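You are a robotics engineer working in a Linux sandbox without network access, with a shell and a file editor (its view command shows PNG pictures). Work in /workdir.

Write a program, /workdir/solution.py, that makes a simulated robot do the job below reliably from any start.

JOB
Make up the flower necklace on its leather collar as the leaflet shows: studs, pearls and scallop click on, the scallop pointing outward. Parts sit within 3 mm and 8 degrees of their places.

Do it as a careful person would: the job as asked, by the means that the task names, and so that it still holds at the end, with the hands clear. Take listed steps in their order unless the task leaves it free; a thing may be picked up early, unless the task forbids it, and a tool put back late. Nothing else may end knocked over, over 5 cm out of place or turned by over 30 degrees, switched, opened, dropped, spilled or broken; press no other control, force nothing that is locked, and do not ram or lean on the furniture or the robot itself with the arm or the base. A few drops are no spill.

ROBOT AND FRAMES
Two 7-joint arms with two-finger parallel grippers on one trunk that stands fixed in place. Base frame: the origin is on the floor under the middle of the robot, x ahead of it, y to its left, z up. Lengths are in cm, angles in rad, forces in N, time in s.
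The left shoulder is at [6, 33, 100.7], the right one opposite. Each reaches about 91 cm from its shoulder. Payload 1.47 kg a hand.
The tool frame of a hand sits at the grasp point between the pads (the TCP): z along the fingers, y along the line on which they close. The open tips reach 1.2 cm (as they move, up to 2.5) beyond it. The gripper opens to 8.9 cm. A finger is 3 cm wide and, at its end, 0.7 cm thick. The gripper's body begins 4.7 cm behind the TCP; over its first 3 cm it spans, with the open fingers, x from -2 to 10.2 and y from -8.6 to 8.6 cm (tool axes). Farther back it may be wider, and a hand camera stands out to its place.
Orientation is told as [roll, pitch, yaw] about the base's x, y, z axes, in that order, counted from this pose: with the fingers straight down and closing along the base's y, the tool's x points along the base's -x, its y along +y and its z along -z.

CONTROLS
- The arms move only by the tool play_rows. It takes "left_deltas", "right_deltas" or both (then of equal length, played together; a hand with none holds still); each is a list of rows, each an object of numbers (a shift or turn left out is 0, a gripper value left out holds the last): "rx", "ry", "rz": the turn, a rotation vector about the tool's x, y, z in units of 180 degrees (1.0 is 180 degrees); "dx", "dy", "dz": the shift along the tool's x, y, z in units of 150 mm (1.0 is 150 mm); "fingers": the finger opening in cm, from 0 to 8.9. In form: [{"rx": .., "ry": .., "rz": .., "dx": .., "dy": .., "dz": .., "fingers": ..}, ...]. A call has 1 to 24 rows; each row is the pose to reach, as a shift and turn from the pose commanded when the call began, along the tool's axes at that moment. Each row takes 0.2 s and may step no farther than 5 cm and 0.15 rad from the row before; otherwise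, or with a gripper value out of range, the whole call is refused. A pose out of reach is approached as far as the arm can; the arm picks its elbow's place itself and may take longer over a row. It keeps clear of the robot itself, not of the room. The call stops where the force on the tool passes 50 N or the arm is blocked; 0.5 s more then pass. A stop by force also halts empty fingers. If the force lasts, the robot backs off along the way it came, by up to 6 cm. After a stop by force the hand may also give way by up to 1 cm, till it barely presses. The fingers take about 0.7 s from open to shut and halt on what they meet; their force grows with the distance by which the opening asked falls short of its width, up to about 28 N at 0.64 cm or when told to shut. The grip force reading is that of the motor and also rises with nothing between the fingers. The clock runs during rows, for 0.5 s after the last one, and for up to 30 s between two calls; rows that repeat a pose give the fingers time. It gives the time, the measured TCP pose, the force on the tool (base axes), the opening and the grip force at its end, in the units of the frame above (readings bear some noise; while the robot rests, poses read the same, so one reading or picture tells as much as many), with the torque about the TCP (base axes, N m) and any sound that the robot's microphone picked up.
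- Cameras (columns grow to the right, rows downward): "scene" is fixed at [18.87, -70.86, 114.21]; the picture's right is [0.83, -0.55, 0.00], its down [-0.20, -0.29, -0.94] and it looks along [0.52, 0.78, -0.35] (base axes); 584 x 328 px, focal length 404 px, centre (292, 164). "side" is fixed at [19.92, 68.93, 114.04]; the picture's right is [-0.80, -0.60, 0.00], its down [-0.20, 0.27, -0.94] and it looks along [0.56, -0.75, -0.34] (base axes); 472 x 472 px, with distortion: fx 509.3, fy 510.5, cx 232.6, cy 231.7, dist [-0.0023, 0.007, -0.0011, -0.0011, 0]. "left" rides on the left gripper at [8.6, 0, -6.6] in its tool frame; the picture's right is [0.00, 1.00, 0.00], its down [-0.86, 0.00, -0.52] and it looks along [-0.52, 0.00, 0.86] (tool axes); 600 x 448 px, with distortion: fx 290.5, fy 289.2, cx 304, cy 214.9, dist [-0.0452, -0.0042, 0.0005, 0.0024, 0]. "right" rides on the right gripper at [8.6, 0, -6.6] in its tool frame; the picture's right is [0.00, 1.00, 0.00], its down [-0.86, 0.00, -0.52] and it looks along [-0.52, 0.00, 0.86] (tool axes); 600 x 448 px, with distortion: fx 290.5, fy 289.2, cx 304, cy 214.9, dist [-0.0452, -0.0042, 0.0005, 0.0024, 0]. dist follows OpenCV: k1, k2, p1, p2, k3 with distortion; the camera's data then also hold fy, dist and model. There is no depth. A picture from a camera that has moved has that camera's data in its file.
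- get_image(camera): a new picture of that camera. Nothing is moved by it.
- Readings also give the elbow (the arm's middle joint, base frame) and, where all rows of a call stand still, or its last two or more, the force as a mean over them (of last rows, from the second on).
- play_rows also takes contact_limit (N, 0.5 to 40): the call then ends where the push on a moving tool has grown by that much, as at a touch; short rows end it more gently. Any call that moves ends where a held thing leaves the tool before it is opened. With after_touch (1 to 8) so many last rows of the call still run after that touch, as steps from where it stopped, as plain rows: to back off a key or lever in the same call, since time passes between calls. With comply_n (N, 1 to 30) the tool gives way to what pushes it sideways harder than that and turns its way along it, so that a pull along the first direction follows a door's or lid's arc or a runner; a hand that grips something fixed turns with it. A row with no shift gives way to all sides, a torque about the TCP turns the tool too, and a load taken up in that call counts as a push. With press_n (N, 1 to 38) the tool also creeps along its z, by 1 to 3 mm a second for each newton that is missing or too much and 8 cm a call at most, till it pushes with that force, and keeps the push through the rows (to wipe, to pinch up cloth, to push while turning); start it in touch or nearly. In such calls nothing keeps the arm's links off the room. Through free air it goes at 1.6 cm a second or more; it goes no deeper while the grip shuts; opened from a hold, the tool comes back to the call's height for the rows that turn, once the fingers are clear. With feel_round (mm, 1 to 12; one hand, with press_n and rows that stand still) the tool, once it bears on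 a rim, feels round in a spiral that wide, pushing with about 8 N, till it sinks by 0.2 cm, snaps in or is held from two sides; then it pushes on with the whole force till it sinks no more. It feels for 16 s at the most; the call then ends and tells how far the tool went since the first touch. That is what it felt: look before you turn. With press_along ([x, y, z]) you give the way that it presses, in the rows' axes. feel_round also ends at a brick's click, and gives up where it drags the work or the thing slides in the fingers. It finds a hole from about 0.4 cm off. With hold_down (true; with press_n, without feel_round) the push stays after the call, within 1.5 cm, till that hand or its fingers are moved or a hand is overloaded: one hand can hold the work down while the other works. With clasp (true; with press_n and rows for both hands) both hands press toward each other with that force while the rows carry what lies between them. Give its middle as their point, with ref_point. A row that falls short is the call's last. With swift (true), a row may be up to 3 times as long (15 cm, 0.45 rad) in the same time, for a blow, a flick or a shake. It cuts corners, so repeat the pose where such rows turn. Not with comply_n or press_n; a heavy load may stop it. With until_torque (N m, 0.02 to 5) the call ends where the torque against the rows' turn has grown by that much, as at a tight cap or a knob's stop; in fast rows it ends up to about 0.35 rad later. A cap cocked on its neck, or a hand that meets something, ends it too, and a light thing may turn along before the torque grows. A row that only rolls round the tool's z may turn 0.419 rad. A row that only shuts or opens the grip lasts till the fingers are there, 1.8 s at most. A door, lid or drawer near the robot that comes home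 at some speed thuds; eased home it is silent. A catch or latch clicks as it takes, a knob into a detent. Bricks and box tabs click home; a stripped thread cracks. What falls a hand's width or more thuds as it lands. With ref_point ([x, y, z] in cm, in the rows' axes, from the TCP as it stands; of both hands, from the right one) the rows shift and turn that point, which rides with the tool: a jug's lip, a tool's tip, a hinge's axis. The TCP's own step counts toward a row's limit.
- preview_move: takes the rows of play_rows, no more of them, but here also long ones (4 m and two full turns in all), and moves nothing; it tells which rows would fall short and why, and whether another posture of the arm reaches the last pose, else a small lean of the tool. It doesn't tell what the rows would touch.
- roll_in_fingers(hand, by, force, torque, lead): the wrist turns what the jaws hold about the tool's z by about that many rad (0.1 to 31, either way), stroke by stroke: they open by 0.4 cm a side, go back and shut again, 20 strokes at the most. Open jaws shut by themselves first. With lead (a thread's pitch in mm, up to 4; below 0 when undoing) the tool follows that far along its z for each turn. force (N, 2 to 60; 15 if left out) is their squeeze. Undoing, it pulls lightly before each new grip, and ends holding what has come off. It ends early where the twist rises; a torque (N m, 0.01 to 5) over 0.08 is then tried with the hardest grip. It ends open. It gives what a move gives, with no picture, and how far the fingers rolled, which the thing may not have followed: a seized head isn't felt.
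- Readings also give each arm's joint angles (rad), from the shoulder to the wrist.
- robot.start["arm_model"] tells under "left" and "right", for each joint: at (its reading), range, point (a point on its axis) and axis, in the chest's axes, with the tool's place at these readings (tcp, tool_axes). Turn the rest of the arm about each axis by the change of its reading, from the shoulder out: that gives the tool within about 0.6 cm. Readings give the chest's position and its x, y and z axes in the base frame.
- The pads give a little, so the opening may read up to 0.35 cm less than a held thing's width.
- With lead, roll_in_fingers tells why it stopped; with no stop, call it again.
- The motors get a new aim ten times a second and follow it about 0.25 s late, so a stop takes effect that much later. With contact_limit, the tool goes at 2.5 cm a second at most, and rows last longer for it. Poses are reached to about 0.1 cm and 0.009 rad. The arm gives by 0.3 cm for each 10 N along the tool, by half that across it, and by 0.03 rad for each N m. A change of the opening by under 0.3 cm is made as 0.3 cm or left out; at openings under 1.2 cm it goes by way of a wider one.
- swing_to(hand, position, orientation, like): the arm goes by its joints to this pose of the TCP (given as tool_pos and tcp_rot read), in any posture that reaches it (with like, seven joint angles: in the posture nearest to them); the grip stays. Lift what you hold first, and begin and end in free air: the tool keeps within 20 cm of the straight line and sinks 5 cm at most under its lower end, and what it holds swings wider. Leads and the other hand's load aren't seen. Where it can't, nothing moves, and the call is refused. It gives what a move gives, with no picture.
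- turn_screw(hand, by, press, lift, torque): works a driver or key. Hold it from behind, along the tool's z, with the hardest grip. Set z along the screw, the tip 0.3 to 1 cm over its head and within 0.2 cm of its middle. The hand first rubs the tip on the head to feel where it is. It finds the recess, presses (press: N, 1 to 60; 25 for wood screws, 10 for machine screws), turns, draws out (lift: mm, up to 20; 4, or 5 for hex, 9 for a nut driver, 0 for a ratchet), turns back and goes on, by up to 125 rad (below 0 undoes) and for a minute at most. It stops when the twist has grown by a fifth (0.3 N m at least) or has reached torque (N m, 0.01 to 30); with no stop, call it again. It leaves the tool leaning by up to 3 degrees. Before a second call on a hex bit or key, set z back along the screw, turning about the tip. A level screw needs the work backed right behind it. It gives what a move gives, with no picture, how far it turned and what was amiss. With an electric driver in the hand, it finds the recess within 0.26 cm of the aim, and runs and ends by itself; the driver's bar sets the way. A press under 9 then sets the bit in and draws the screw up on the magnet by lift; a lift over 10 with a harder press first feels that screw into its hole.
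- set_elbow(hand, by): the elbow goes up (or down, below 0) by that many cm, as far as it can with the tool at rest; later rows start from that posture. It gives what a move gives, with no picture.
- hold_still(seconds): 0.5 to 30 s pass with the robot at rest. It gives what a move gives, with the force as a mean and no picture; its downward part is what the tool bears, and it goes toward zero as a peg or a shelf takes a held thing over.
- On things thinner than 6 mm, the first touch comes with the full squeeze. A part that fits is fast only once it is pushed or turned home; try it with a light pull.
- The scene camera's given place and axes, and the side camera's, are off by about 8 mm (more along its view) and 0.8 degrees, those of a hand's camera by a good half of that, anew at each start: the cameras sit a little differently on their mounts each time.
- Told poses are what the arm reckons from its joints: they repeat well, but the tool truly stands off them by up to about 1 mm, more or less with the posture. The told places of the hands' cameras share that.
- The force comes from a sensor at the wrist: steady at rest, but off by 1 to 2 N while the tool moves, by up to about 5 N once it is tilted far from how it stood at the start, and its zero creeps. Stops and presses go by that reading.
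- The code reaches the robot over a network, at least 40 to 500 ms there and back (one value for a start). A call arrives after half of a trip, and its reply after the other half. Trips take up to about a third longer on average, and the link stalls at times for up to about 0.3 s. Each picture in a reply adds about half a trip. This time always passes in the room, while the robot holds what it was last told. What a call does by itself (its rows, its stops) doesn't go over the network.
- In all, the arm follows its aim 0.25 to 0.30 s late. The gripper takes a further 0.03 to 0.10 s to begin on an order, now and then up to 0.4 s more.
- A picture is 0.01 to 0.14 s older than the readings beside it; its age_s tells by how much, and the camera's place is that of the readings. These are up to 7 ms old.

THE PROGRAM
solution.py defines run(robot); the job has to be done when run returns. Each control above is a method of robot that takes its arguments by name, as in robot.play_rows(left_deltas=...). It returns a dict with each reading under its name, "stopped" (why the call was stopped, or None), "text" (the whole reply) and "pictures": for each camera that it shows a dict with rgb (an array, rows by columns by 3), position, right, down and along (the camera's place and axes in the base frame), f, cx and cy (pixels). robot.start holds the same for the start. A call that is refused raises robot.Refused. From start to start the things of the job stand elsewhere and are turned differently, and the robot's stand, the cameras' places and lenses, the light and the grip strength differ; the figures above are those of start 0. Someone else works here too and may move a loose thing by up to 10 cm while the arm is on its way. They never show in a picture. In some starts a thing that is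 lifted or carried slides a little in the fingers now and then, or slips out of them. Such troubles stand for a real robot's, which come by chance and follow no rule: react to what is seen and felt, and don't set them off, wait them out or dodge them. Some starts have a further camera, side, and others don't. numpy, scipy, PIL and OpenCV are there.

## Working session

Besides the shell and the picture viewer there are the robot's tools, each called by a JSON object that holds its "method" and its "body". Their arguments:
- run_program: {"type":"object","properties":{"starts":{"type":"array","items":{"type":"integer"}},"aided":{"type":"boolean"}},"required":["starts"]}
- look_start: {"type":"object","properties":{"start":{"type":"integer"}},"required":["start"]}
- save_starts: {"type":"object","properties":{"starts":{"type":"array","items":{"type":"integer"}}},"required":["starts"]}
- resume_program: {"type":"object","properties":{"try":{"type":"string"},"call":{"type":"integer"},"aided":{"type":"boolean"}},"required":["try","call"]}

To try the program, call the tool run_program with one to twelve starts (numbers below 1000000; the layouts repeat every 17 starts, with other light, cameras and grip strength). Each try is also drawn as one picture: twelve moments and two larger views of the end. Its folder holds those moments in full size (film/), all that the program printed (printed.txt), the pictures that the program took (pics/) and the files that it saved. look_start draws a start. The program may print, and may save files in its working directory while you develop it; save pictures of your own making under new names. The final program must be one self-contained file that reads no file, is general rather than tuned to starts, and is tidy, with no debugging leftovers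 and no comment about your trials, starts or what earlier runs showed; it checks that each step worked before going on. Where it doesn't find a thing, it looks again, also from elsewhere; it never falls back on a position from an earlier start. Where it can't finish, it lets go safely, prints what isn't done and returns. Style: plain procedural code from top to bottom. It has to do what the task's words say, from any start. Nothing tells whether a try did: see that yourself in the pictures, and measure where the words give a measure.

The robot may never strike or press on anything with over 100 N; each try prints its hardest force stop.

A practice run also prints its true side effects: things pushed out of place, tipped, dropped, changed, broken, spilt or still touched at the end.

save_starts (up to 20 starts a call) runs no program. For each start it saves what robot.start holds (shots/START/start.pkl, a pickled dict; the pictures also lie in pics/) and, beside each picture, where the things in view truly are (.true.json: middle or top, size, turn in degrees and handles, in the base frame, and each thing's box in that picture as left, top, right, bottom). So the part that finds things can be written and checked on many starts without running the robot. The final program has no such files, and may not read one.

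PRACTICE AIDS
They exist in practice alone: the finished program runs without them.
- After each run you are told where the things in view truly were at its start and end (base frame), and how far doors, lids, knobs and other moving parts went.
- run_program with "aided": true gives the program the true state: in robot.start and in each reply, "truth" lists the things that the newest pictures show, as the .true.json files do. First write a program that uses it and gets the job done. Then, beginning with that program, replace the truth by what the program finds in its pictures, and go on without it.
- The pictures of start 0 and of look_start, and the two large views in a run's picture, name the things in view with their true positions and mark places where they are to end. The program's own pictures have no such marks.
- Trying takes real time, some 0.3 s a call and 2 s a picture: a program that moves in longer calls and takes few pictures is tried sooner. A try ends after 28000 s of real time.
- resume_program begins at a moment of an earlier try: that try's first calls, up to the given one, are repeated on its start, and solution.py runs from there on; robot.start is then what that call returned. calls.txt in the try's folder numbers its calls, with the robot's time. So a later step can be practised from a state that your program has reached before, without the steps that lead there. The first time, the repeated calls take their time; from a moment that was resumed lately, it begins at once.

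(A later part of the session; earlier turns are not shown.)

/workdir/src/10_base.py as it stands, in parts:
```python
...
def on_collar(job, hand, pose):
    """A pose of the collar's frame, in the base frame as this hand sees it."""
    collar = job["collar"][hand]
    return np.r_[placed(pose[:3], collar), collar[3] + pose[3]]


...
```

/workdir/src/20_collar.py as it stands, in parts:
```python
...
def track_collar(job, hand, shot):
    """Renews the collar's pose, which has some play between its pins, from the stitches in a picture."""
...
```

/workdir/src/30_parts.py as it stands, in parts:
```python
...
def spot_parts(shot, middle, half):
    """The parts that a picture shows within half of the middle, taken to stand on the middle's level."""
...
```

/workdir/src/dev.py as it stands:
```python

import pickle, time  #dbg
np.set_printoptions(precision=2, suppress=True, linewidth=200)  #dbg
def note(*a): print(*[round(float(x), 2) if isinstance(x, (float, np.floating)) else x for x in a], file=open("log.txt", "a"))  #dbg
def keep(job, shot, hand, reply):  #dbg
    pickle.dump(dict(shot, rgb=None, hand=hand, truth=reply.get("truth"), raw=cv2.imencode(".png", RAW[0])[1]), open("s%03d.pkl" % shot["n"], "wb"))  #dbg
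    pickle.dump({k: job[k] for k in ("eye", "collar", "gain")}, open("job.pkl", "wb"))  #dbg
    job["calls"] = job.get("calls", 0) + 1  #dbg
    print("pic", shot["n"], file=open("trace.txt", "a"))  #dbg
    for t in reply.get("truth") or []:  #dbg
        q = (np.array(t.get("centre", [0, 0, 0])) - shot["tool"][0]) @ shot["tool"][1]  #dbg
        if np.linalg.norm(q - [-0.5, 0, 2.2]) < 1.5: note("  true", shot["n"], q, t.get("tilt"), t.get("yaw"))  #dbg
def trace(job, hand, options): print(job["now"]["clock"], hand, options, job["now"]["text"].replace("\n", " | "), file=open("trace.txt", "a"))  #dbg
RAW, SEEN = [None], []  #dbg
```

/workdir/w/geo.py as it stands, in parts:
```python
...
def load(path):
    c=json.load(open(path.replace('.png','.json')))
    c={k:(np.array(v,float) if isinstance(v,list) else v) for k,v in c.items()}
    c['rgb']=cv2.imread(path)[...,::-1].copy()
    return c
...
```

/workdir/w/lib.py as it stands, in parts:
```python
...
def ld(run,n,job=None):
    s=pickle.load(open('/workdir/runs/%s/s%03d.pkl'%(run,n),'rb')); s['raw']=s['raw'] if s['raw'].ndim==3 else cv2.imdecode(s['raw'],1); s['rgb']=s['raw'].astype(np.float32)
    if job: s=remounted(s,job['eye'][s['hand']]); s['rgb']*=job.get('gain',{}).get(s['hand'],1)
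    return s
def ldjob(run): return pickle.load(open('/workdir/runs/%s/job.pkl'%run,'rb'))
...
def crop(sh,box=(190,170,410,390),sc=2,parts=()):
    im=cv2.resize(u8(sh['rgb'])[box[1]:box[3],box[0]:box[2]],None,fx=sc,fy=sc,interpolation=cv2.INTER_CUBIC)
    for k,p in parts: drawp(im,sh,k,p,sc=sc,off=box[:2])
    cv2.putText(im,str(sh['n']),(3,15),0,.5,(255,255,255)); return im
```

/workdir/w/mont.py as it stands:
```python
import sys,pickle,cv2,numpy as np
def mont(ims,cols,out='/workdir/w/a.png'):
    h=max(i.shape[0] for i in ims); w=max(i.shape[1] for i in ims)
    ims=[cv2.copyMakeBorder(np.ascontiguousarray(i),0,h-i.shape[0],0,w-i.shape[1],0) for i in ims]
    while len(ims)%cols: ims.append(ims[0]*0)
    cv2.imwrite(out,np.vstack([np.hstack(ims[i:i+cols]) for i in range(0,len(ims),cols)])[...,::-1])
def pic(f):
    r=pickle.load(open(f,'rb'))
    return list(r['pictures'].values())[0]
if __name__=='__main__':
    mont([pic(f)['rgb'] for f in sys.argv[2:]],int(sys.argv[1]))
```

View /workdir/w/a.png

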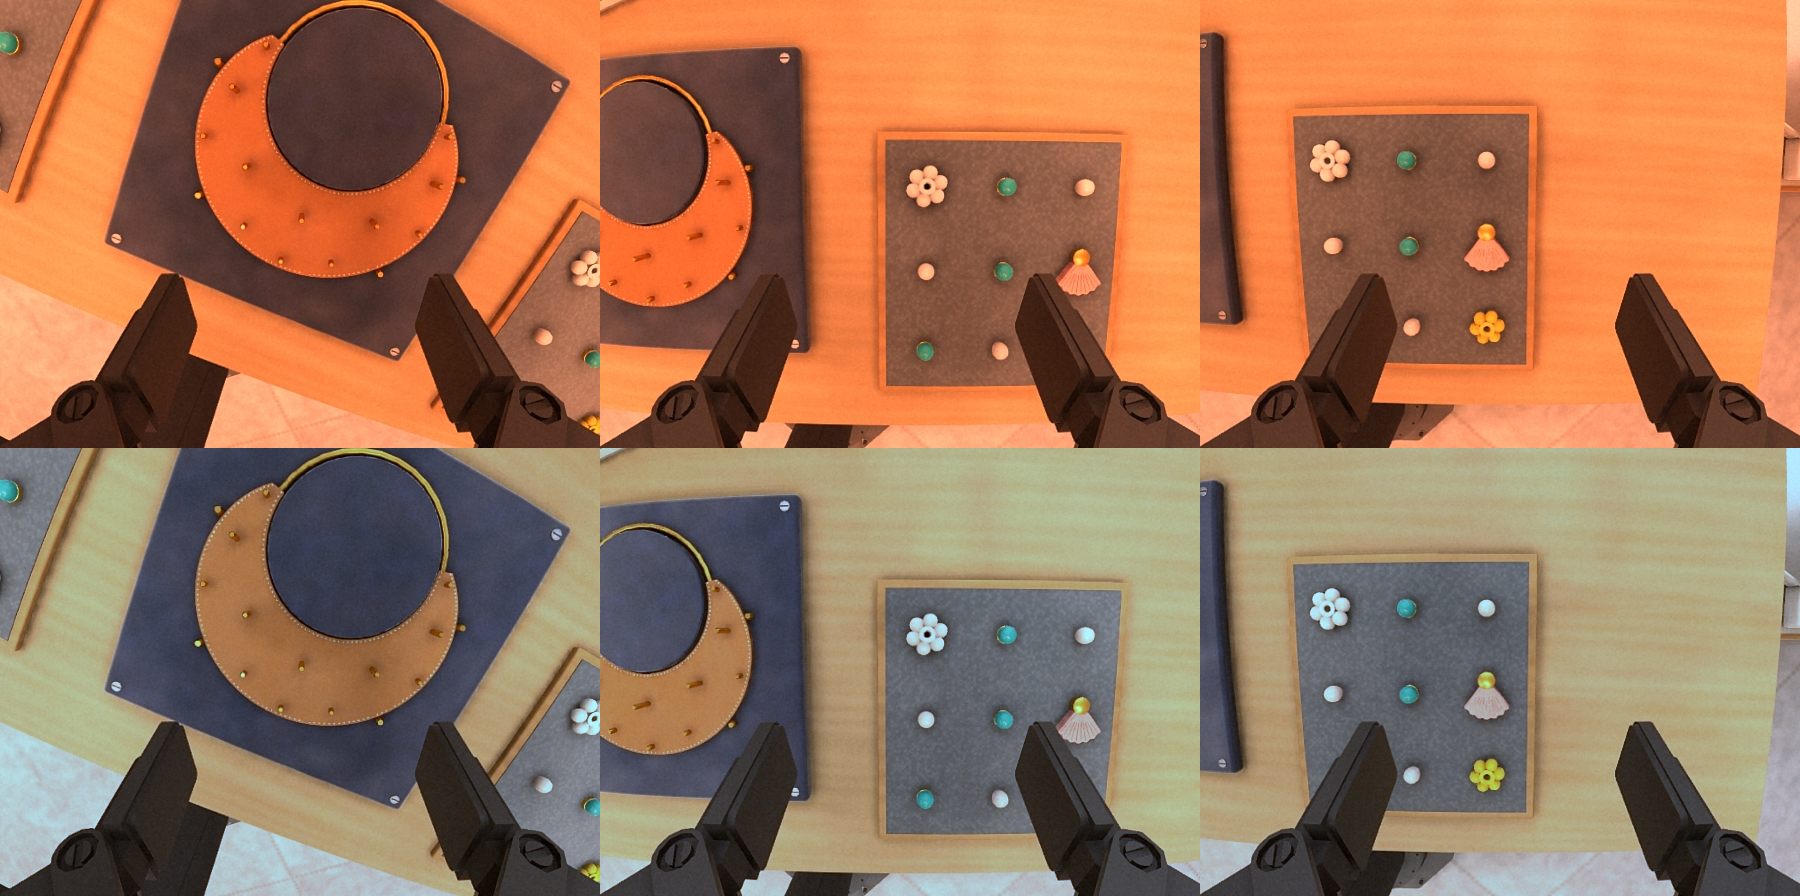

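```bash
cd /workdir; grep -n -E "^(=====|TROUBLE|gone|not there|does not|press|mount)" runs/012_start16/log.txt | cut -c1-150 | tail -62; cd w; python3 -c "
from lib import *
job=ldjob('012_start13')
ims=[]
for n in (75,76,77,80,81,86,87,88):
    s=ld('012_start13',n,job); ims.append(crop(s,(240,240,370,370),3))
mont(ims,4)
"
```

```text
9:mount right [ 0.05  0.42  0.38 -0.    0.    0.  ] [71.71 -3.02 75.66  0.  ] [0.04 0.02 0.01 0.01 0.02 0.02 0.02] [164.34 108.    66.6 ]
18:mount left [ 0.41  0.18 -0.19 -0.   -0.    0.01] [71.73 -3.04 75.69 -0.  ] [0.03 0.01 0.01 0.01 0.02 0.01 0.01] [178.16 126.62  81.3 ]
20:===== ('yellow flower', (1.87, 7.66, 0.0, 1.5707963267948966), 1.45) 0 97.9
39:===== ('white flower', (-2.49, 4.955, 0.0, 1.5707963267948966), 1.45) 0 132.0
55:===== ('red flower', (-4.3, 0.0, 0.0, 1.5707963267948966), 1.45) 0 165.8
71:===== ('white flower', (-2.49, -4.955, 0.0, 1.5707963267948966), 1.45) 0 200.1
87:===== ('yellow flower', (1.87, -7.66, 0.0, 1.5707963267948966), 1.45) 0 237.6
103:===== ('stud', (1.87, -7.66, 0.9, 0.0), 1.45) 0 272.5
119:press 0.32 0.07 touch 0.02 [-0.1 -0.1  0.9]
120:pressed 1 [-0.51  0.06  2.5 ] [-0.11 -0.01 -0.12]
121:===== ('stud', (-2.49, -4.955, 0.9, 0.0), 1.45) 0 316.1
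137:press 0.38 0.02 touch 0.02 [-0.2 -0.4  0.9]
138:pressed 1 [-0.65  0.26  1.9 ] [-0.11 -0.01 -0.12]
139:===== ('stud', (1.87, 7.66, 0.9, 0.0), 1.45) 0 358.7
158:press -0.4 0.17 touch -0.02 [-0.4  0.2  0.6]
159:pressed 1 [-1.04 -0.11  1.8 ] [-0.03 -0.02 -0.13]
160:===== ('stud', (-2.49, 4.955, 0.9, 0.0), 1.45) 0 406.3
176:press -0.46 0.07 touch -0.04 [-0.6  0.3  0.8]
177:pressed 1 [-0.94 -0.13  2.5 ] [-0.09 -0.01 -0.14]
178:===== ('stud', (-4.3, 0.0, 0.9, 0.0), 1.45) 0 449.9
196:does not sit
197:===== ('stud', (-4.3, 0.0, 0.9, 0.0), 1.45) 1 487.7
202:===== ('stud', (-4.3, 0.0, 0.9, 0.0), 1.45) 2 546.8
207:===== ('stud', (-4.3, 0.0, 0.9, 0.0), 1.45) 3 604.5
212:===== ('pearl', (5.19, 6.88, 0.0, 0.0), 0.55) 0 662.0
219:===== ('pearl', (5.19, 6.88, 0.0, 0.0), 0.55) 1 679.7
238:press -0.39 0.32 touch -0.09 [-0.4  0.6  0. ]
239:pressed 1 [-2.96  0.62  4.3 ] [-0.09 -0.04 -0.18]
240:===== ('pearl', (-1.87, 8.54, 0.0, 0.0), 0.55) 0 727.4
256:press -0.41 0.02 touch -0.03 [-0.2  0.5  1.1]
257:pressed 1 [-1.13  0.6   2.5 ] [-0.09  0.01 -0.09]
258:===== ('pearl', (-6.745, 3.6, 0.0, 0.0), 0.55) 0 774.2
274:press -0.5 0.02 touch -0.04 [-0.4  0.4  0.8]
275:pressed 1 [-1.8   0.38  3.2 ] [ 0.09  0.   -0.11]
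276:===== ('pearl', (-6.745, -3.6, 0.0, 0.0), 0.55) 0 816.3
292:press 0.42 0.02 touch 0.05 [ 0.  -0.4  0.7]
293:pressed 1 [-0.92 -0.58  1.8 ] [-0.04  0.02 -0.12]
294:===== ('pearl', (-1.87, -8.54, 0.0, 0.0), 0.55) 0 864.3
310:press 0.33 0.02 touch 0.04 [-0.1 -0.4  0.8]
311:pressed 1 [-0.6  -0.54  1.2 ] [-0.06 -0.06 -0.09]
312:===== ('pearl', (5.19, -6.88, 0.0, 0.0), 0.55) 0 910.3
328:press 0.31 0.22 touch 0.06 [ 0.1 -0.3  0.4]
329:pressed 1 [-0.85 -0.04  3.  ] [ 0.    0.   -0.17]
330:===== ('scallop', (-8.12, 0.0, 0.0, 3.141592653589793), 0.55) 0 955.9
343:does not sit
344:===== ('scallop', (-8.12, 0.0, 0.0, 3.141592653589793), 0.55) 1 988.5
351:gone
352:===== ('scallop', (-8.12, 0.0, 0.0, 3.141592653589793), 0.55) 2 1042.4
356:gone
357:===== ('scallop', (-8.12, 0.0, 0.0, 3.141592653589793), 0.55) 3 1048.2
361:gone
```

View /workdir/w/a.png

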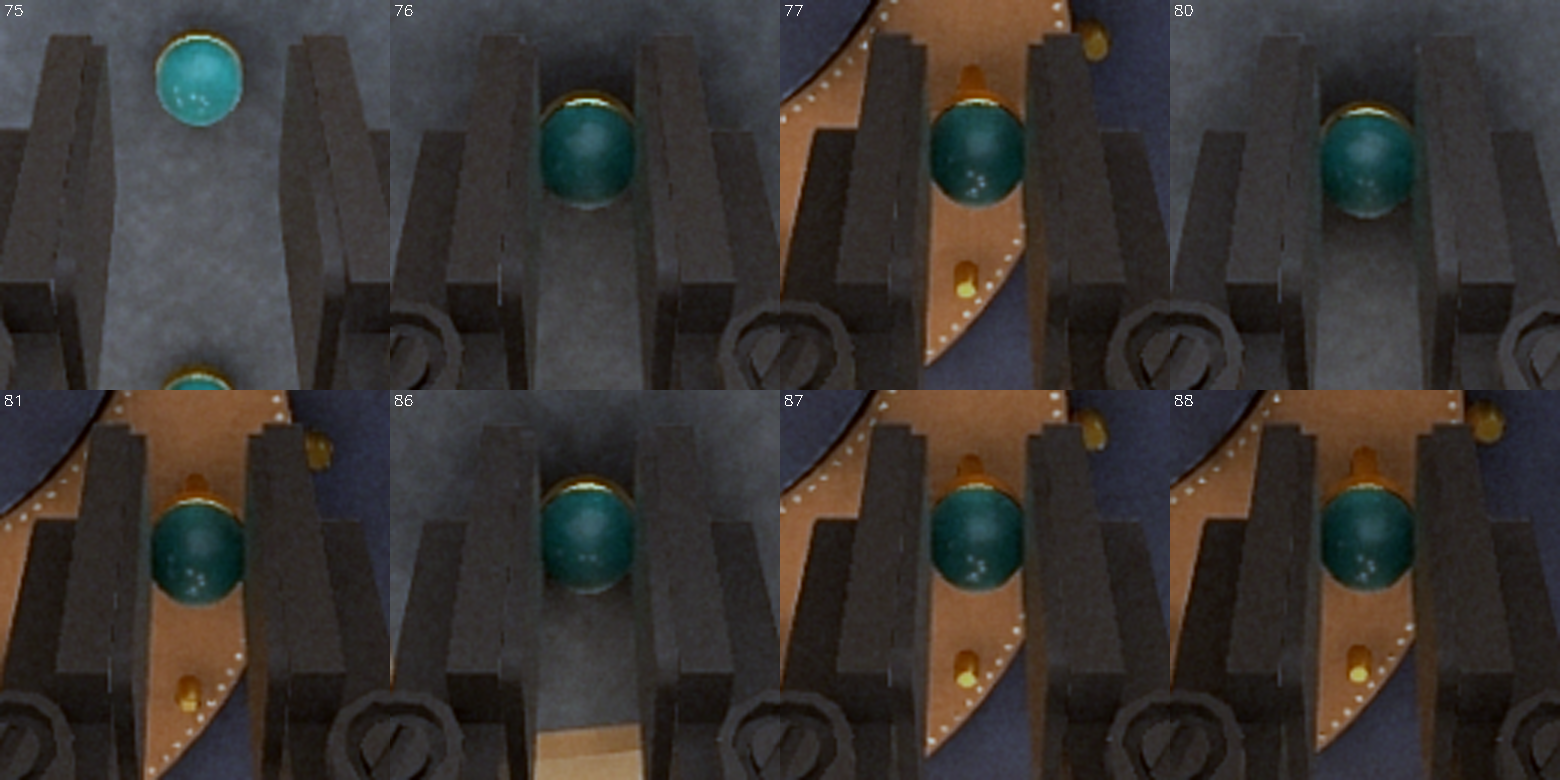

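```bash
cd /workdir; sed -n '178,219p;330,362p' runs/012_start16/log.txt | grep -v -E "^(collar|loose)" | cut -c1-150; grep -n "true" runs/012_start13/log.txt | sed -n '7,30p'; ls runs/012_start16 | grep -v pkl
```

```text
===== ('stud', (-4.3, 0.0, 0.9, 0.0), 1.45) 0 449.9
plan stud 3.17 [-0.    0.51  0.29]
plan stud 3.17 [-0.    0.51  0.29]
plan stud 3.17 [0.   0.51 0.29]
at [ 59.41 -31.2   74.88  -0.  ] 1.0 -0.77
plan stud 3.17 [-0.    0.51  0.29]
touch True -0.1 [ 0.1 -0.3  0.3]
grip 1.36 28.1 [ 0.  -0.2  0.1] -0.02
  true 68 [-0.47 -0.01  2.16] 0 -74.0
held [-0.64 -0.01  2.76 -0.  ] [ 0.01 -0.01  0.    0.  ] 0.9
  true 69 [-0.52 -0.01  2.14] 1 -45.0
line up 69 [-0.16  0.01 -1.  ] slid 0.04 0.78 yaw 0.52
  true 70 [-0.55 -0.    2.23] 1 -45.0
line up 70 [ 0.04  0.01 -0.9 ] slid 0.04 0.78 yaw 0.52
down 0.16 1 [-0.2 -0.4  0.6]
does not sit
===== ('stud', (-4.3, 0.0, 0.9, 0.0), 1.45) 1 487.7
===== ('stud', (-4.3, 0.0, 0.9, 0.0), 1.45) 2 546.8
===== ('stud', (-4.3, 0.0, 0.9, 0.0), 1.45) 3 604.5
===== ('pearl', (5.19, 6.88, 0.0, 0.0), 0.55) 0 662.0
plan pearl 1.62 [-0.   -1.07  0.58]
plan pearl 1.62 [-0.   -1.07  0.58]
plan pearl 1.62 [-0.   -1.07  0.58]
at [68.25 33.5  75.13 -0.  ] 1.0 -0.55
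plan pearl 1.62 [-0.   -1.07  0.58]
touch True -0.37 [-0.7  0.6 -0.3]
===== ('pearl', (5.19, 6.88, 0.0, 0.0), 0.55) 1 679.7
===== ('scallop', (-8.12, 0.0, 0.0, 3.141592653589793), 0.55) 0 955.9
plan scallop 2.72 [ 0.28 -0.    0.5 ]
plan scallop 2.72 [ 0.28 -0.    0.5 ]
plan scallop 2.72 [ 0.28 -0.    0.5 ]
at [ 70.78 -41.29  74.91  -2.87] 0.92 -0.73
plan scallop 2.72 [ 0.27 -0.    0.5 ]
touch True -0.16 [ 0.2 -0.1  0.3]
grip 1.4 28.2 [ 0.2 -0.1  0.4] 0.04
held [-1.24 -0.01  2.62 -3.14] [-0.04  0.03 -0.02  0.  ] 0.85
line up 144 [ 0.06  0.01 -0.96] slid 0.0 0.81 yaw -0.0
down 0.21 1 [ 0.2 -0.1  0.4]
does not sit
===== ('scallop', (-8.12, 0.0, 0.0, 3.141592653589793), 0.55) 1 988.5
plan scallop -0.93 [-0.02 -0.01  0.58]
plan scallop -0.91 [-0.02 -0.01  0.58]
plan scallop 0.78 [ 0.02 -0.01  0.58]
gone
===== ('scallop', (-8.12, 0.0, 0.0, 3.141592653589793), 0.55) 2 1042.4
plan scallop 1.16 [ 0.02 -0.01  0.58]
plan scallop 1.31 [ 0.02 -0.01  0.5 ]
plan scallop 3.38 [ 0.01 -0.01  0.58]
gone
===== ('scallop', (-8.12, 0.0, 0.0, 3.141592653589793), 0.55) 3 1048.2
plan scallop 3.55 [ 0.01 -0.01  0.58]
plan scallop 3.65 [ 0.01 -0.01  0.68]
plan scallop 3.91 [ 0.01 -0.01  0.5 ]
gone
65:  true 33 [-0.61 -0.11  2.31] 0 -150.0
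99:  true 76 [-0.54  0.    2.17] 0 -90.0
101:  true 77 [-0.53 -0.02  2.26] 0 -75.0
122:  true 80 [-0.73 -0.01  2.15] 0 -90.0
124:  true 81 [-0.76  0.03  2.16] 0 -75.0
150:  true 86 [-0.52  0.04  2.21] 0 -90.0
152:  true 87 [-0.48 -0.03  2.31] 0 -68.0
155:  true 88 [-0.47 -0.01  2.3 ] 0 -68.0
159:  true 89 [-0.46 -0.02  2.28] 0 -68.0
162:  true 90 [-0.55 -0.06  2.26] 0 -68.0
166:  true 91 [-0.47  0.    2.22] 0 -68.0
170:  true 92 [-0.5   0.06  2.29] 0 -68.0
173:  true 93 [-0.49  0.04  2.28] 0 -68.0
177:  true 94 [-0.47 -0.04  2.22] 0 -68.0
180:  true 95 [-0.52 -0.    2.29] 0 -68.0
184:  true 96 [-0.49  0.01  2.28] 0 -68.0
187:  true 97 [-0.5   0.03  2.21] 0 -68.0
191:  true 98 [-0.5  -0.03  2.25] 0 -68.0
194:  true 99 [-0.47 -0.    2.25] 0 -68.0
212:  true 102 [-0.99 -0.09  2.29] 0 -98.0
214:  true 103 [-0.94  0.01  2.25] 1 -158.0
217:  true 104 [-0.98 -0.01  2.28] 1 -158.0
233:  true 108 [-0.54 -0.07  2.27] 0 -98.0
235:  true 109 [-0.42 -0.16  2.35] 3 -33.0
calls.txt
film
film.png
log.txt
pics
printed.txt
solution.py
trace.txt
```

```bash
cd /workdir/w; python3 -c "
from lib import *
ims=[]
job=ldjob('012_start16')
for n in (68,69,70,71):
    s=ld('012_start16',n,job); ims.append(crop(s,(220,220,390,390),2))
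for n in (143,144,145):
    s=ld('012_start16',n,job); ims.append(crop(s,(220,220,390,390),2))
import glob
N=len(glob.glob('/workdir/runs/012_start16/s*.pkl')); print(N)
for n in range(N-4,N+1):
    s=ld('012_start16',n,job); ims.append(crop(s,(220,220,390,390),2))
mont(ims,4)
for run,n,kind,pose in (('012_start16',71,'stud',(-4.3,0,.9,0)),('012_start16',145,'scallop',(-8.12,0,0,np.pi))):
    s=ld(run,n,job); j=dict(job); 
    track_collar(j,s['hand'],s)
    SEEN.clear(); goal=on_collar(j,s['hand'],pose); spot_parts(s,goal,2.0); print(goal,SEEN)
"
```

```text
159
[67.23 -2.95 76.56 -0.01] [('red flower', array([67.88, -2.48, 76.5 ,  0.02]), 0.5972262620925903, np.float64(0.1917808219178082)), ('stud', array([67.21, -2.95, 76.71,  0.  ]), 0.9166750907897949, np.float64(0.6911764705882353))]
[63.66 -2.96 75.69  3.14] [('scallop', array([63.54, -2.97, 75.54, -3.1 ]), 0.7665532827377319, np.float64(0.6934306569343066))]
```

View /workdir/w/a.png

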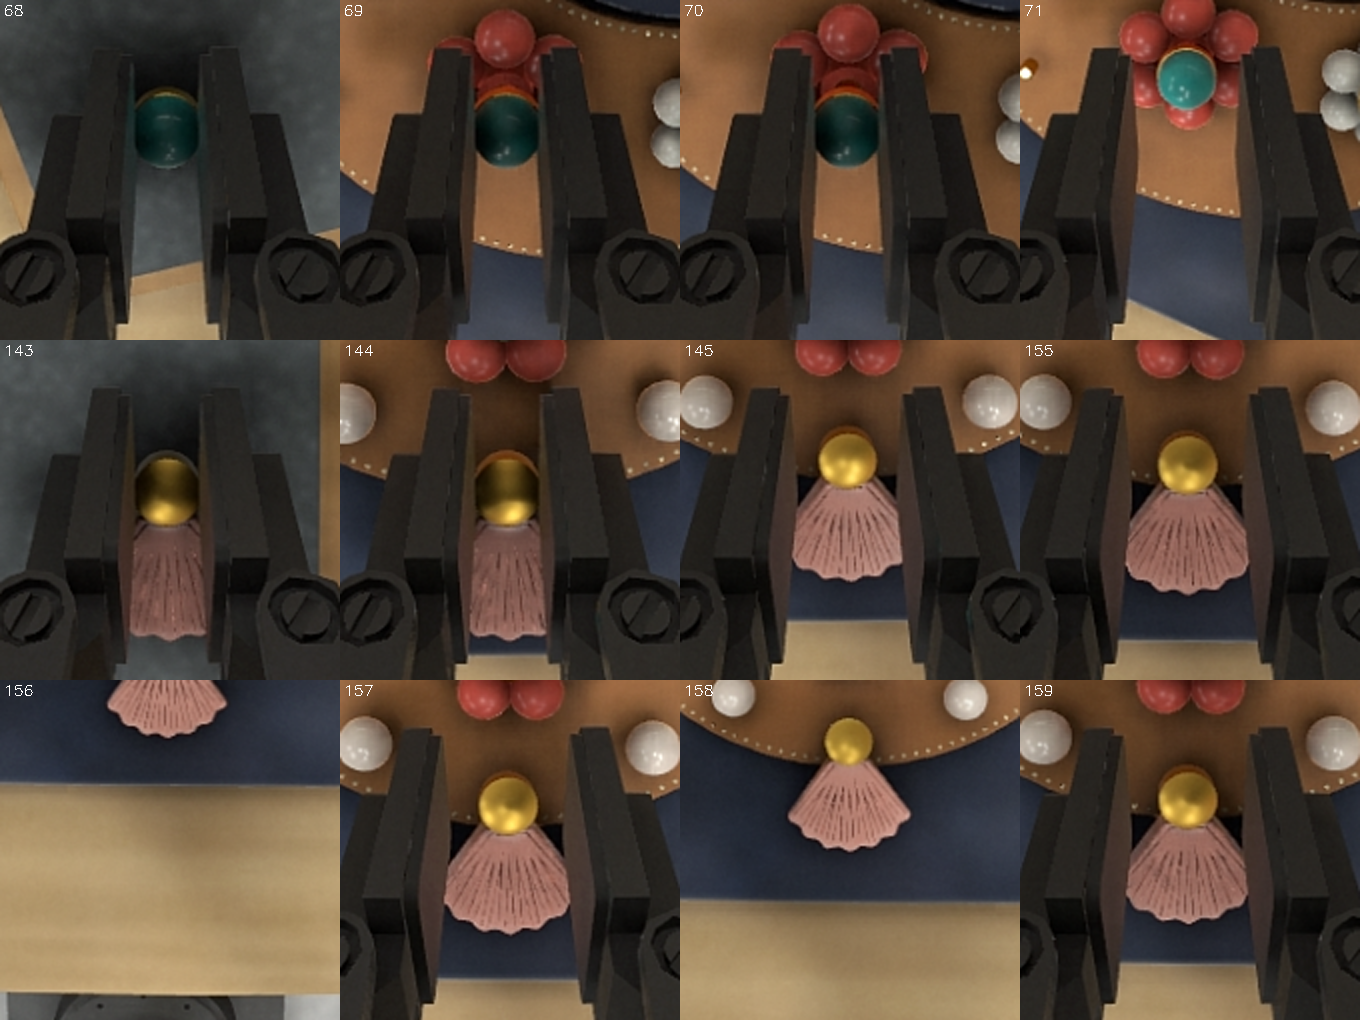

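```bash
cd /workdir; cat > w/st1.py <<'E'
import re,glob,sys
for f in sorted(sum([glob.glob('/workdir/runs/%s/log.txt'%a) for a in sys.argv[1:]],[])):
    print(f.split('/')[3]); kind=None; out={}
    for l in open(f):
        if l.startswith('====='): kind=l.split("'")[1].split()[-1]; out.setdefault(kind,[]).append(''); first=True
        elif l.startswith('held'): out[kind][-1]+='h%d '%(100*float(l.split()[-1]))
        elif l.startswith('line up') and first:
            m=re.search(r'slid (\S+) (\S+)',l); out[kind][-1]+='s%d/%d '%(100*float(m[1]),100*float(m[2])); first=False
        elif l.startswith('  true') and int(l.split()[-2])>1: out[kind][-1]+='T%s '%l.split()[-2]
        elif l.startswith('down '): out[kind][-1]+='d%d '%(100*float(l.split()[1])) if 'again' not in l else 'A '
        elif l.startswith(('gone','not there','does not','TROUBLE')): out[kind][-1]+=l.split()[0]+' '
        elif l.startswith('pressed'): out[kind][-1]+='p%s '%l.split()[1]
    for k,v in out.items(): print('  ',k,'| '.join(v))
E
python3 w/st1.py '011*' '012*'
```

```text
011_start0
   flower h95 s2/90 d3 | h94 s0/95 d4 | h90 s3/65 d6 | h91 s1/93 d9 | h99 s0/88 d3 
   stud h69 s2/97 d18 pFalse pTrue | h78 s4/97 d20 pTrue | h90 s0/94 d17 pFalse pTrue | gone | not | h78 s1/80 d20 pFalse pTrue | h84 s3/93 d15 does | | | 
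   pearl h92 s1/97 d24 pTrue | h81 s1/76 d24 pTrue | h71 s2/88 d15 pTrue | h86 s3/86 d14 pTrue | h82 s1/86 d11 pTrue | h85 s2/69 d28 pTrue 
   scallop gone | h79 s1/80 d17 does | not | not 
012_start11
   flower h99 s2/88 d-3 | h99 s1/97 d10 | h93 s3/79 d11 | h97 s1/96 d6 | h96 s3/83 d4 
   stud h86 s3/86 d22 p1 | h81 s1/92 d12 p1 | h89 s2/95 d21 p1 | h73 s1/90 d26 p1 | h86 s2/83 d17 p1 
   pearl h92 s2/75 d19 p1 | h91 s4/80 d17 p1 | h86 s2/90 d25 p1 | h89 s3/80 d18 p1 | h90 s1/82 d22 p1 | h89 s1/82 d17 p1 
   scallop h89 s2/83 d28 p0 p1 
012_start12
   flower h89 s2/78 d1 | h97 s0/93 d8 | h96 s1/78 d3 | h94 s1/89 d4 | h94 s2/84 d3 
   stud h85 s1/95 d20 p1 | h80 s0/91 d18 p1 | h83 s1/83 d27 p1 | h83 s1/84 d14 p1 | h90 s2/92 d21 p1 
   pearl gone | not | h87 s1/86 d36 d37 d36 d34 A p1 | h86 s4/78 d35 A p1 | h91 s2/88 d15 p1 | h92 s1/84 d18 p1 | h93 s1/93 d23 p1 | h93 s1/64 d15 p1 
   scallop h82 s1/80 d30 A p1 
012_start13
   flower h93 s4/94 d5 | h95 s0/96 d-1 | h95 s1/94 d1 | | not | | 
   stud h67 s10/65 TROUBLE | h93 s10/69 TROUBLE | gone | h64 s8/68 d38 d40 d38 d77 d76 d39 d38 TROUBLE 
   pearl h88 s1/83 d26 p1 | h83 T3 s2/88 d20 p1 | gone | not | h82 T2 s8/87 T2 d15 p1 | | | not | 
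   scallop | | | 
012_start14
   flower h96 s2/85 d7 | h93 s0/98 d1 | h92 s3/71 d6 | h97 s1/92 d9 | gone | not | h88 s2/71 d10 
   stud h81 s3/82 d19 p1 | h66 s1/84 d15 p1 | h89 s2/92 d19 p1 | h82 s8/87 d6 p1 | h73 s2/90 d11 p1 
   pearl h91 s1/85 d28 p1 | h90 s1/77 d16 p1 | h90 s2/87 d21 p1 | h90 s1/84 d17 p1 | h79 s1/88 d19 p1 | h83 s1/77 d25 p1 
   scallop h96 s1/90 d19 p1 
012_start15
   flower h98 s2/95 d-3 | h99 s1/99 d7 | h92 s2/80 d6 | h93 s0/90 d6 | gone | not | h90 s3/78 d8 
   stud h75 s2/89 d19 p1 | h81 s3/87 d21 p1 | h100 s1/100 d20 p1 | h87 s2/95 d20 p1 | h76 T2 s3/94 T2 d27 p1 
   pearl h82 s0/81 d17 p1 | h91 s3/80 d12 p1 | h79 s1/89 d18 p1 | h92 s3/77 d16 p1 | h79 T2 s3/91 d26 p1 | h87 s1/79 d19 p1 
   scallop h82 s6/52 d39 d40 d37 d38 d39 d41 d40 TROUBLE | h79 s1/84 d28 p0 p1 
012_start16
   flower h88 s4/84 d12 | h92 s1/96 d5 | h89 s3/59 d4 | h87 s0/92 d5 | h96 s1/88 d5 
   stud h100 s3/91 d22 p1 | h100 s1/88 d18 p1 | h90 s1/89 d23 p1 | h98 s0/91 d12 p1 | h90 s4/78 d16 does | | | 
   pearl | h86 s1/90 d15 p1 | h84 s1/75 d18 p1 | h89 s2/73 d16 p1 | h92 s0/90 d13 p1 | h88 s0/93 d14 p1 | h84 s1/90 d16 p1 
   scallop h85 s0/81 d21 does | gone | gone | gone 
```

```bash
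cd /workdir; grep -n "scallop" runs/012_start15/log.txt | head -3 | cut -c1-80; awk '/===== \(.scallop/{f=1} f' runs/012_start15/log.txt | grep -v -E "^(collar|loose|  true)" | cut -c1-130 | head -50; awk '/===== \(.pearl/{f=1} f' runs/012_start12/log.txt | grep -v -E "^(collar|loose|plan)" | cut -c1-130 | sed -n 4,50p
```

```text
322:===== ('scallop', (-8.12, 0.0, 0.0, 3.141592653589793), 0.55) 0 694.7
323:plan scallop 2.72 [0.33 0.02 0.5 ]
324:plan scallop 2.72 [0.33 0.02 0.5 ]
===== ('scallop', (-8.12, 0.0, 0.0, 3.141592653589793), 0.55) 0 694.7
plan scallop 2.72 [0.33 0.02 0.5 ]
plan scallop 2.72 [0.33 0.02 0.5 ]
plan scallop 2.72 [0.33 0.02 0.5 ]
at [ 74.27 -41.19  74.94  -2.81] 0.93 -0.63
plan scallop 2.72 [0.33 0.02 0.5 ]
touch True -0.17 [ 0.7 -0.5  0.3]
grip 1.4 28.0 [ 0.4 -0.2  0.9] 0.01
held [-1.23  0.05  2.6  -3.15] [-0.05  0.02 -0.03  0.  ] 0.82
line up 110 [ 0.11 -0.03 -0.94] slid 0.06 0.52 yaw -0.0
down 0.39 1 [0.4 0.  0.8]
line up 111 [ 0.    0.03 -0.99] slid 0.06 0.52 yaw 0.0
down 0.4 1 [ 0.4 -0.3  0.6]
line up 112 [ 0.1   0.03 -1.01] slid 0.06 0.55 yaw 0.0
down 0.37 1 [ 1.1 -0.4  0.8]
line up 113 [-0.06  0.11 -1.01] slid 0.06 0.51 yaw 0.01
down 0.38 1 [0.6 0.2 0.2]
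line up 114 [ 0.02 -0.07 -0.99] slid 0.06 0.54 yaw 0.01
down 0.39 1 [0.4 0.1 0.3]
line up 115 [ 0.07  0.13 -1.  ] slid 0.06 0.56 yaw 0.01
line up 116 [ 0.03  0.02 -0.91] slid 0.06 0.54 yaw 0.01
down 0.41 1 [ 0.5 -0.1  0.4]
line up 117 [-0.09  0.01 -0.98] slid 0.06 0.51 yaw 0.02
down 0.4 1 [0.3 0.1 0.8]
TROUBLE , -0.499, 1.899, 0.124, 0.187, 0.522]
right_elbow: [20.39, -15.51, 120.0]
right joints allow a turn about the tool's z of: [3.142, -4.363]
chest position: [0.01, -0.0, 100.7]
chest axes: [[1.0, 0.0, 0.0], [0.0, 1.0, 0.0], [0.0, 0.0, 1.0]]
stopped in row 8 (right hand): the force on the tool changed by as much as was asked; the commanded pose now lies on the row's lin
===== ('scallop', (-8.12, 0.0, 0.0, 3.141592653589793), 0.55) 1 754.9
plan scallop 2.85 [0.02 0.   0.68]
plan scallop 2.92 [0.02 0.   0.5 ]
plan scallop 3.13 [-0.04  0.    0.5 ]
at [ 62.09 -13.02  75.36   3.1 ] 0.93 -0.23
plan scallop 3.01 [-0.04  0.    0.5 ]
touch True -0.17 [ 0.2 -0.3  0.4]
grip 1.4 28.2 [0.4 0.1 0.6] -0.01
held [-1.21  0.03  2.63  3.14] [-0.04 -0.03 -0.02 -0.  ] 0.79
line up 121 [-0.13  0.1  -1.  ] slid 0.01 0.84 yaw 0.0
line up 122 [-0.07 -0.03 -0.91] slid 0.01 0.85 yaw 0.0
down 0.28 1 [0.8 0.2 0.9]
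sits scallop [-0.05  0.    0.05] -1.85
press 0.93 0.02 touch 0.18 [-0.2  0.3  1.2]
pressed 0 [-1.08 -0.11  3.2 ] [ 0.04  0.   -0.01]
pressed 1 [-0.13  0.4   2.9 ] [-0.13 -0.06 -0.14]
not there
===== ('pearl', (5.19, 6.88, 0.0, 0.0), 0.55) 2 425.5
at [72.98 18.19 75.07 -0.  ] 1.0 -0.57
touch True -0.33 [0.2 0.3 0.2]
grip 1.36 27.7 [ 0.   0.3 -0.5] 0.06
  true 75 [-0.93 -0.06  2.17] 0 -99.0
held [-1.11 -0.    2.56 -0.52] [0.   0.01 0.   0.  ] 0.87
  true 76 [-0.97 -0.04  2.12] 0 171.0
line up 76 [-0.19 -0.   -1.02] slid 0.01 0.86 yaw 0.52
  true 77 [-1.   -0.03  2.23] 0 171.0
line up 77 [-0.   -0.03 -0.91] slid 0.01 0.86 yaw 0.52
down 0.36 1 [ 0.  -0.3  0.3]
  true 78 [-0.97 -0.02  2.19] 0 171.0
line up 78 [-0.06  0.06 -0.98] slid 0.02 0.89 yaw 0.51
down 0.37 1 [ 0.1 -0.2  0.2]
  true 79 [-0.98  0.03  2.15] 0 171.0
line up 79 [ 0.08  0.02 -0.95] slid 0.01 0.86 yaw 0.51
down 0.36 1 [ 0.  -0.2  0.3]
  true 80 [-0.98 -0.03  2.16] 0 171.0
line up 80 [-0.07  0.07 -0.95] slid 0.02 0.89 yaw 0.52
down 0.34 1 [ 0.2 -0.3  0.3]
down again 0.34 [-0.2 -0.1  0.3]
sits pearl [-0.05  0.01  0.05] 0.0
press -0.39 0.32 touch -0.02 [-0.1 -0.1  0.4]
pressed 1 [-0.87 -0.25  2.4 ] [-0.02  0.06 -0.14]
===== ('pearl', (-1.87, 8.54, 0.0, 0.0), 0.55) 0 480.4
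at [63.19 28.1  75.01 -0.  ] 1.0 -0.61
touch True -0.27 [0.1 0.  0. ]
grip 1.36 27.8 [ 0.1  0.2 -0.6] 0.03
  true 84 [-0.61 -0.09  2.27] 0 -104.0
held [-0.57 -0.01  2.69  0.13] [ 0.05 -0.11  0.02 -0.  ] 0.86
  true 85 [-0.52 -0.05  2.25] 0 -37.0
line up 85 [ 0.05  0.02 -0.98] slid 0.04 0.78 yaw 0.14
down 0.35 1 [-0.1  0.5  0.1]
down again 0.35 [-0.1  0.5  0.5]
sits pearl [-0.   -0.09  0.05] 0.0
press -0.41 0.02 touch 0.06 [ 0.  -0.1  0.3]
pressed 1 [-1.5  -0.32  2.4 ] [-0.12  0.02 -0.14]
===== ('pearl', (-6.745, 3.6, 0.0, 0.0), 0.55) 0 521.1
at [60.14 26.62 74.89 -0.  ] 1.0 -0.69
touch True -0.16 [-0.2  0.   0. ]
grip 1.36 28.3 [-0.1  0.1 -0.1] 0.02
  true 89 [-0.47 -0.1   2.17] 0 -99.0
held [-0.61 -0.01  2.76  0.13] [-0.01  0.01 -0.    0.  ] 0.91
  true 90 [-0.55 -0.02  2.16] 1 -144.0
line up 90 [-0.04 -0.02 -0.85] slid 0.02 0.88 yaw 0.25
down 0.15 1 [-0.4  0.3  0.3]
```

```bash
cd /workdir/w; ls ../shots | wc -l; python3 -c "
from lib import *
from PIL import Image
ims=[];rows=[]
for d in sorted(os.listdir('/workdir/shots'),key=int):
    st=pickle.load(open('/workdir/shots/%s/start.pkl'%d,'rb'))
    for h in ('left','right'):
        a=np.asarray(st['pictures'][h]['rgb'])
        im=cv2.resize(a,(180,134),interpolation=cv2.INTER_AREA).copy(); cv2.putText(im,d+h[0],(2,130),0,.45,(255,255,255)); ims.append(im)
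mont(ims,10)
"
```

```text
37
```

View /workdir/w/a.png

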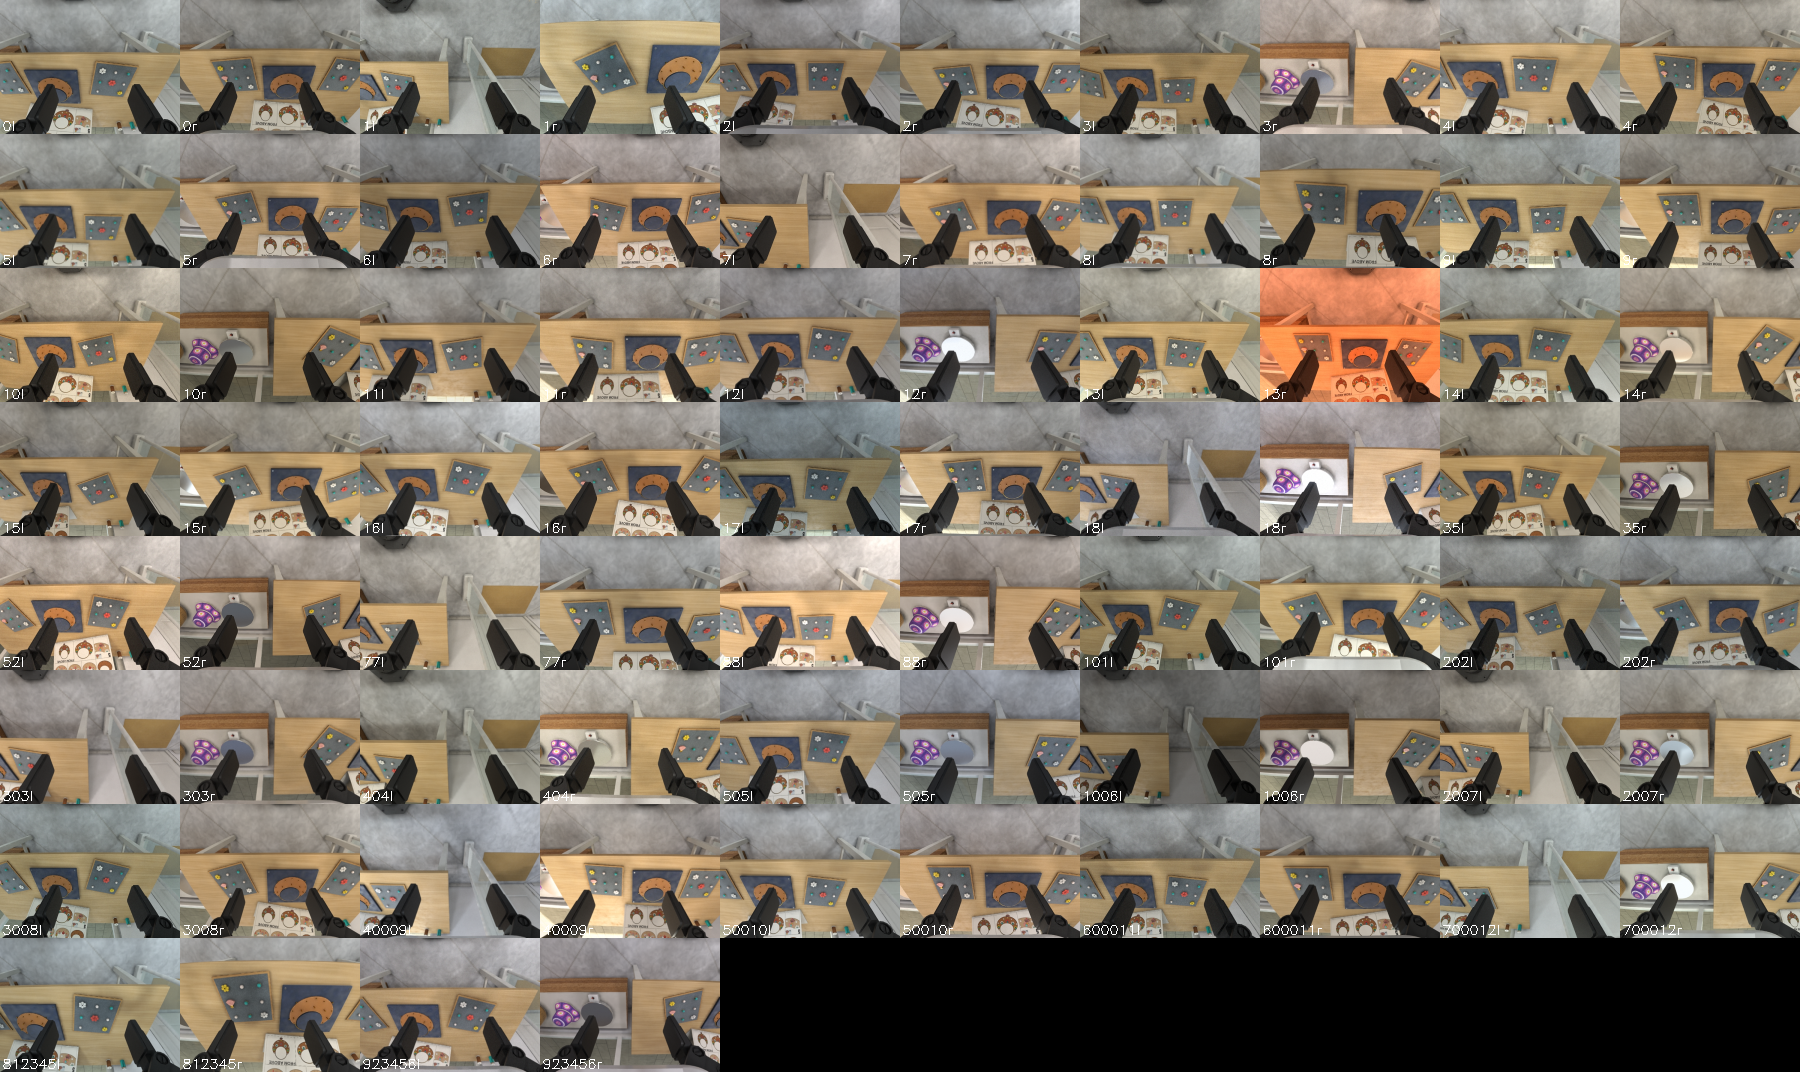

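{"method": "save_starts", "body": {"starts": [1100,1101,1102,1103,1104,1105,1106,1107,1108,1109,1110,1111,1112,1113,1114,1115,1116,1117,1118,1119]}}

```text
shots/1100: start.pkl, pics/000_scene.true.json, pics/000_right.true.json, pics/000_left.true.json, pics/000_side.true.json
shots/1101: start.pkl, pics/000_scene.true.json, pics/000_right.true.json, pics/000_left.true.json, pics/000_side.true.json
shots/1102: start.pkl, pics/000_scene.true.json, pics/000_right.true.json, pics/000_left.true.json, pics/000_side.true.json
shots/1103: start.pkl, pics/000_scene.true.json, pics/000_right.true.json, pics/000_left.true.json, pics/000_side.true.json
shots/1104: start.pkl, pics/000_scene.true.json, pics/000_right.true.json, pics/000_left.true.json, pics/000_side.true.json
shots/1105: start.pkl, pics/000_scene.true.json, pics/000_right.true.json, pics/000_left.true.json, pics/000_side.true.json
shots/1106: start.pkl, pics/000_scene.true.json, pics/000_right.true.json, pics/000_left.true.json, pics/000_side.true.json
shots/1107: start.pkl, pics/000_scene.true.json, pics/000_right.true.json, pics/000_left.true.json, pics/000_side.true.json
shots/1108: start.pkl, pics/000_scene.true.json, pics/000_right.true.json, pics/000_left.true.json, pics/000_side.true.json
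shots/1109: start.pkl, pics/000_scene.true.json, pics/000_right.true.json, pics/000_left.true.json, pics/000_side.true.json
shots/1110: start.pkl, pics/000_scene.true.json, pics/000_right.true.json, pics/000_left.true.json, pics/000_side.true.json
shots/1111: start.pkl, pics/000_scene.true.json, pics/000_right.true.json, pics/000_left.true.json, pics/000_side.true.json
shots/1112: start.pkl, pics/000_scene.true.json, pics/000_right.true.json, pics/000_left.true.json, pics/000_side.true.json
shots/1113: start.pkl, pics/000_scene.true.json, pics/000_right.true.json, pics/000_left.true.json, pics/000_side.true.json
shots/1114: start.pkl, pics/000_scene.true.json, pics/000_right.true.json, pics/000_left.true.json, pics/000_side.true.json
shots/1115: start.pkl, pics/000_scene.true.json, pics/000_right.true.json, pics/000_left.true.json, pics/000_side.true.json
shots/1116: start.pkl, pics/000_scene.true.json, pics/000_right.true.json, pics/000_left.true.json, pics/000_side.true.json
shots/1117: start.pkl, pics/000_scene.true.json, pics/000_right.true.json, pics/000_left.true.json, pics/000_side.true.json
shots/1118: start.pkl, pics/000_scene.true.json, pics/000_right.true.json, pics/000_left.true.json, pics/000_side.true.json
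shots/1119: start.pkl, pics/000_scene.true.json, pics/000_right.true.json, pics/000_left.true.json, pics/000_side.true.json
```

{"method": "save_starts", "body": {"starts": [1120,1121,1122,1123,1124,1125,1126,1127,1128,1129,1130,1131,1132,1133,1134,1135,1136,1137,1138,1139]}}

```text
shots/1120: start.pkl, pics/000_scene.true.json, pics/000_right.true.json, pics/000_left.true.json, pics/000_side.true.json
shots/1121: start.pkl, pics/000_scene.true.json, pics/000_right.true.json, pics/000_left.true.json, pics/000_side.true.json
shots/1122: start.pkl, pics/000_scene.true.json, pics/000_right.true.json, pics/000_left.true.json, pics/000_side.true.json
shots/1123: start.pkl, pics/000_scene.true.json, pics/000_right.true.json, pics/000_left.true.json, pics/000_side.true.json
shots/1124: start.pkl, pics/000_scene.true.json, pics/000_right.true.json, pics/000_left.true.json, pics/000_side.true.json
shots/1125: start.pkl, pics/000_scene.true.json, pics/000_right.true.json, pics/000_left.true.json, pics/000_side.true.json
shots/1126: start.pkl, pics/000_scene.true.json, pics/000_right.true.json, pics/000_left.true.json, pics/000_side.true.json
shots/1127: start.pkl, pics/000_scene.true.json, pics/000_right.true.json, pics/000_left.true.json, pics/000_side.true.json
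shots/1128: start.pkl, pics/000_scene.true.json, pics/000_right.true.json, pics/000_left.true.json, pics/000_side.true.json
shots/1129: start.pkl, pics/000_scene.true.json, pics/000_right.true.json, pics/000_left.true.json, pics/000_side.true.json
shots/1130: start.pkl, pics/000_scene.true.json, pics/000_right.true.json, pics/000_left.true.json, pics/000_side.true.json
shots/1131: start.pkl, pics/000_scene.true.json, pics/000_right.true.json, pics/000_left.true.json, pics/000_side.true.json
shots/1132: start.pkl, pics/000_scene.true.json, pics/000_right.true.json, pics/000_left.true.json, pics/000_side.true.json
shots/1133: start.pkl, pics/000_scene.true.json, pics/000_right.true.json, pics/000_left.true.json, pics/000_side.true.json
shots/1134: start.pkl, pics/000_scene.true.json, pics/000_right.true.json, pics/000_left.true.json, pics/000_side.true.json
shots/1135: start.pkl, pics/000_scene.true.json, pics/000_right.true.json, pics/000_left.true.json, pics/000_side.true.json
shots/1136: start.pkl, pics/000_scene.true.json, pics/000_right.true.json, pics/000_left.true.json, pics/000_side.true.json
shots/1137: start.pkl, pics/000_scene.true.json, pics/000_right.true.json, pics/000_left.true.json, pics/000_side.true.json
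shots/1138: start.pkl, pics/000_scene.true.json, pics/000_right.true.json, pics/000_left.true.json, pics/000_side.true.json
shots/1139: start.pkl, pics/000_scene.true.json, pics/000_right.true.json, pics/000_left.true.json, pics/000_side.true.json
```

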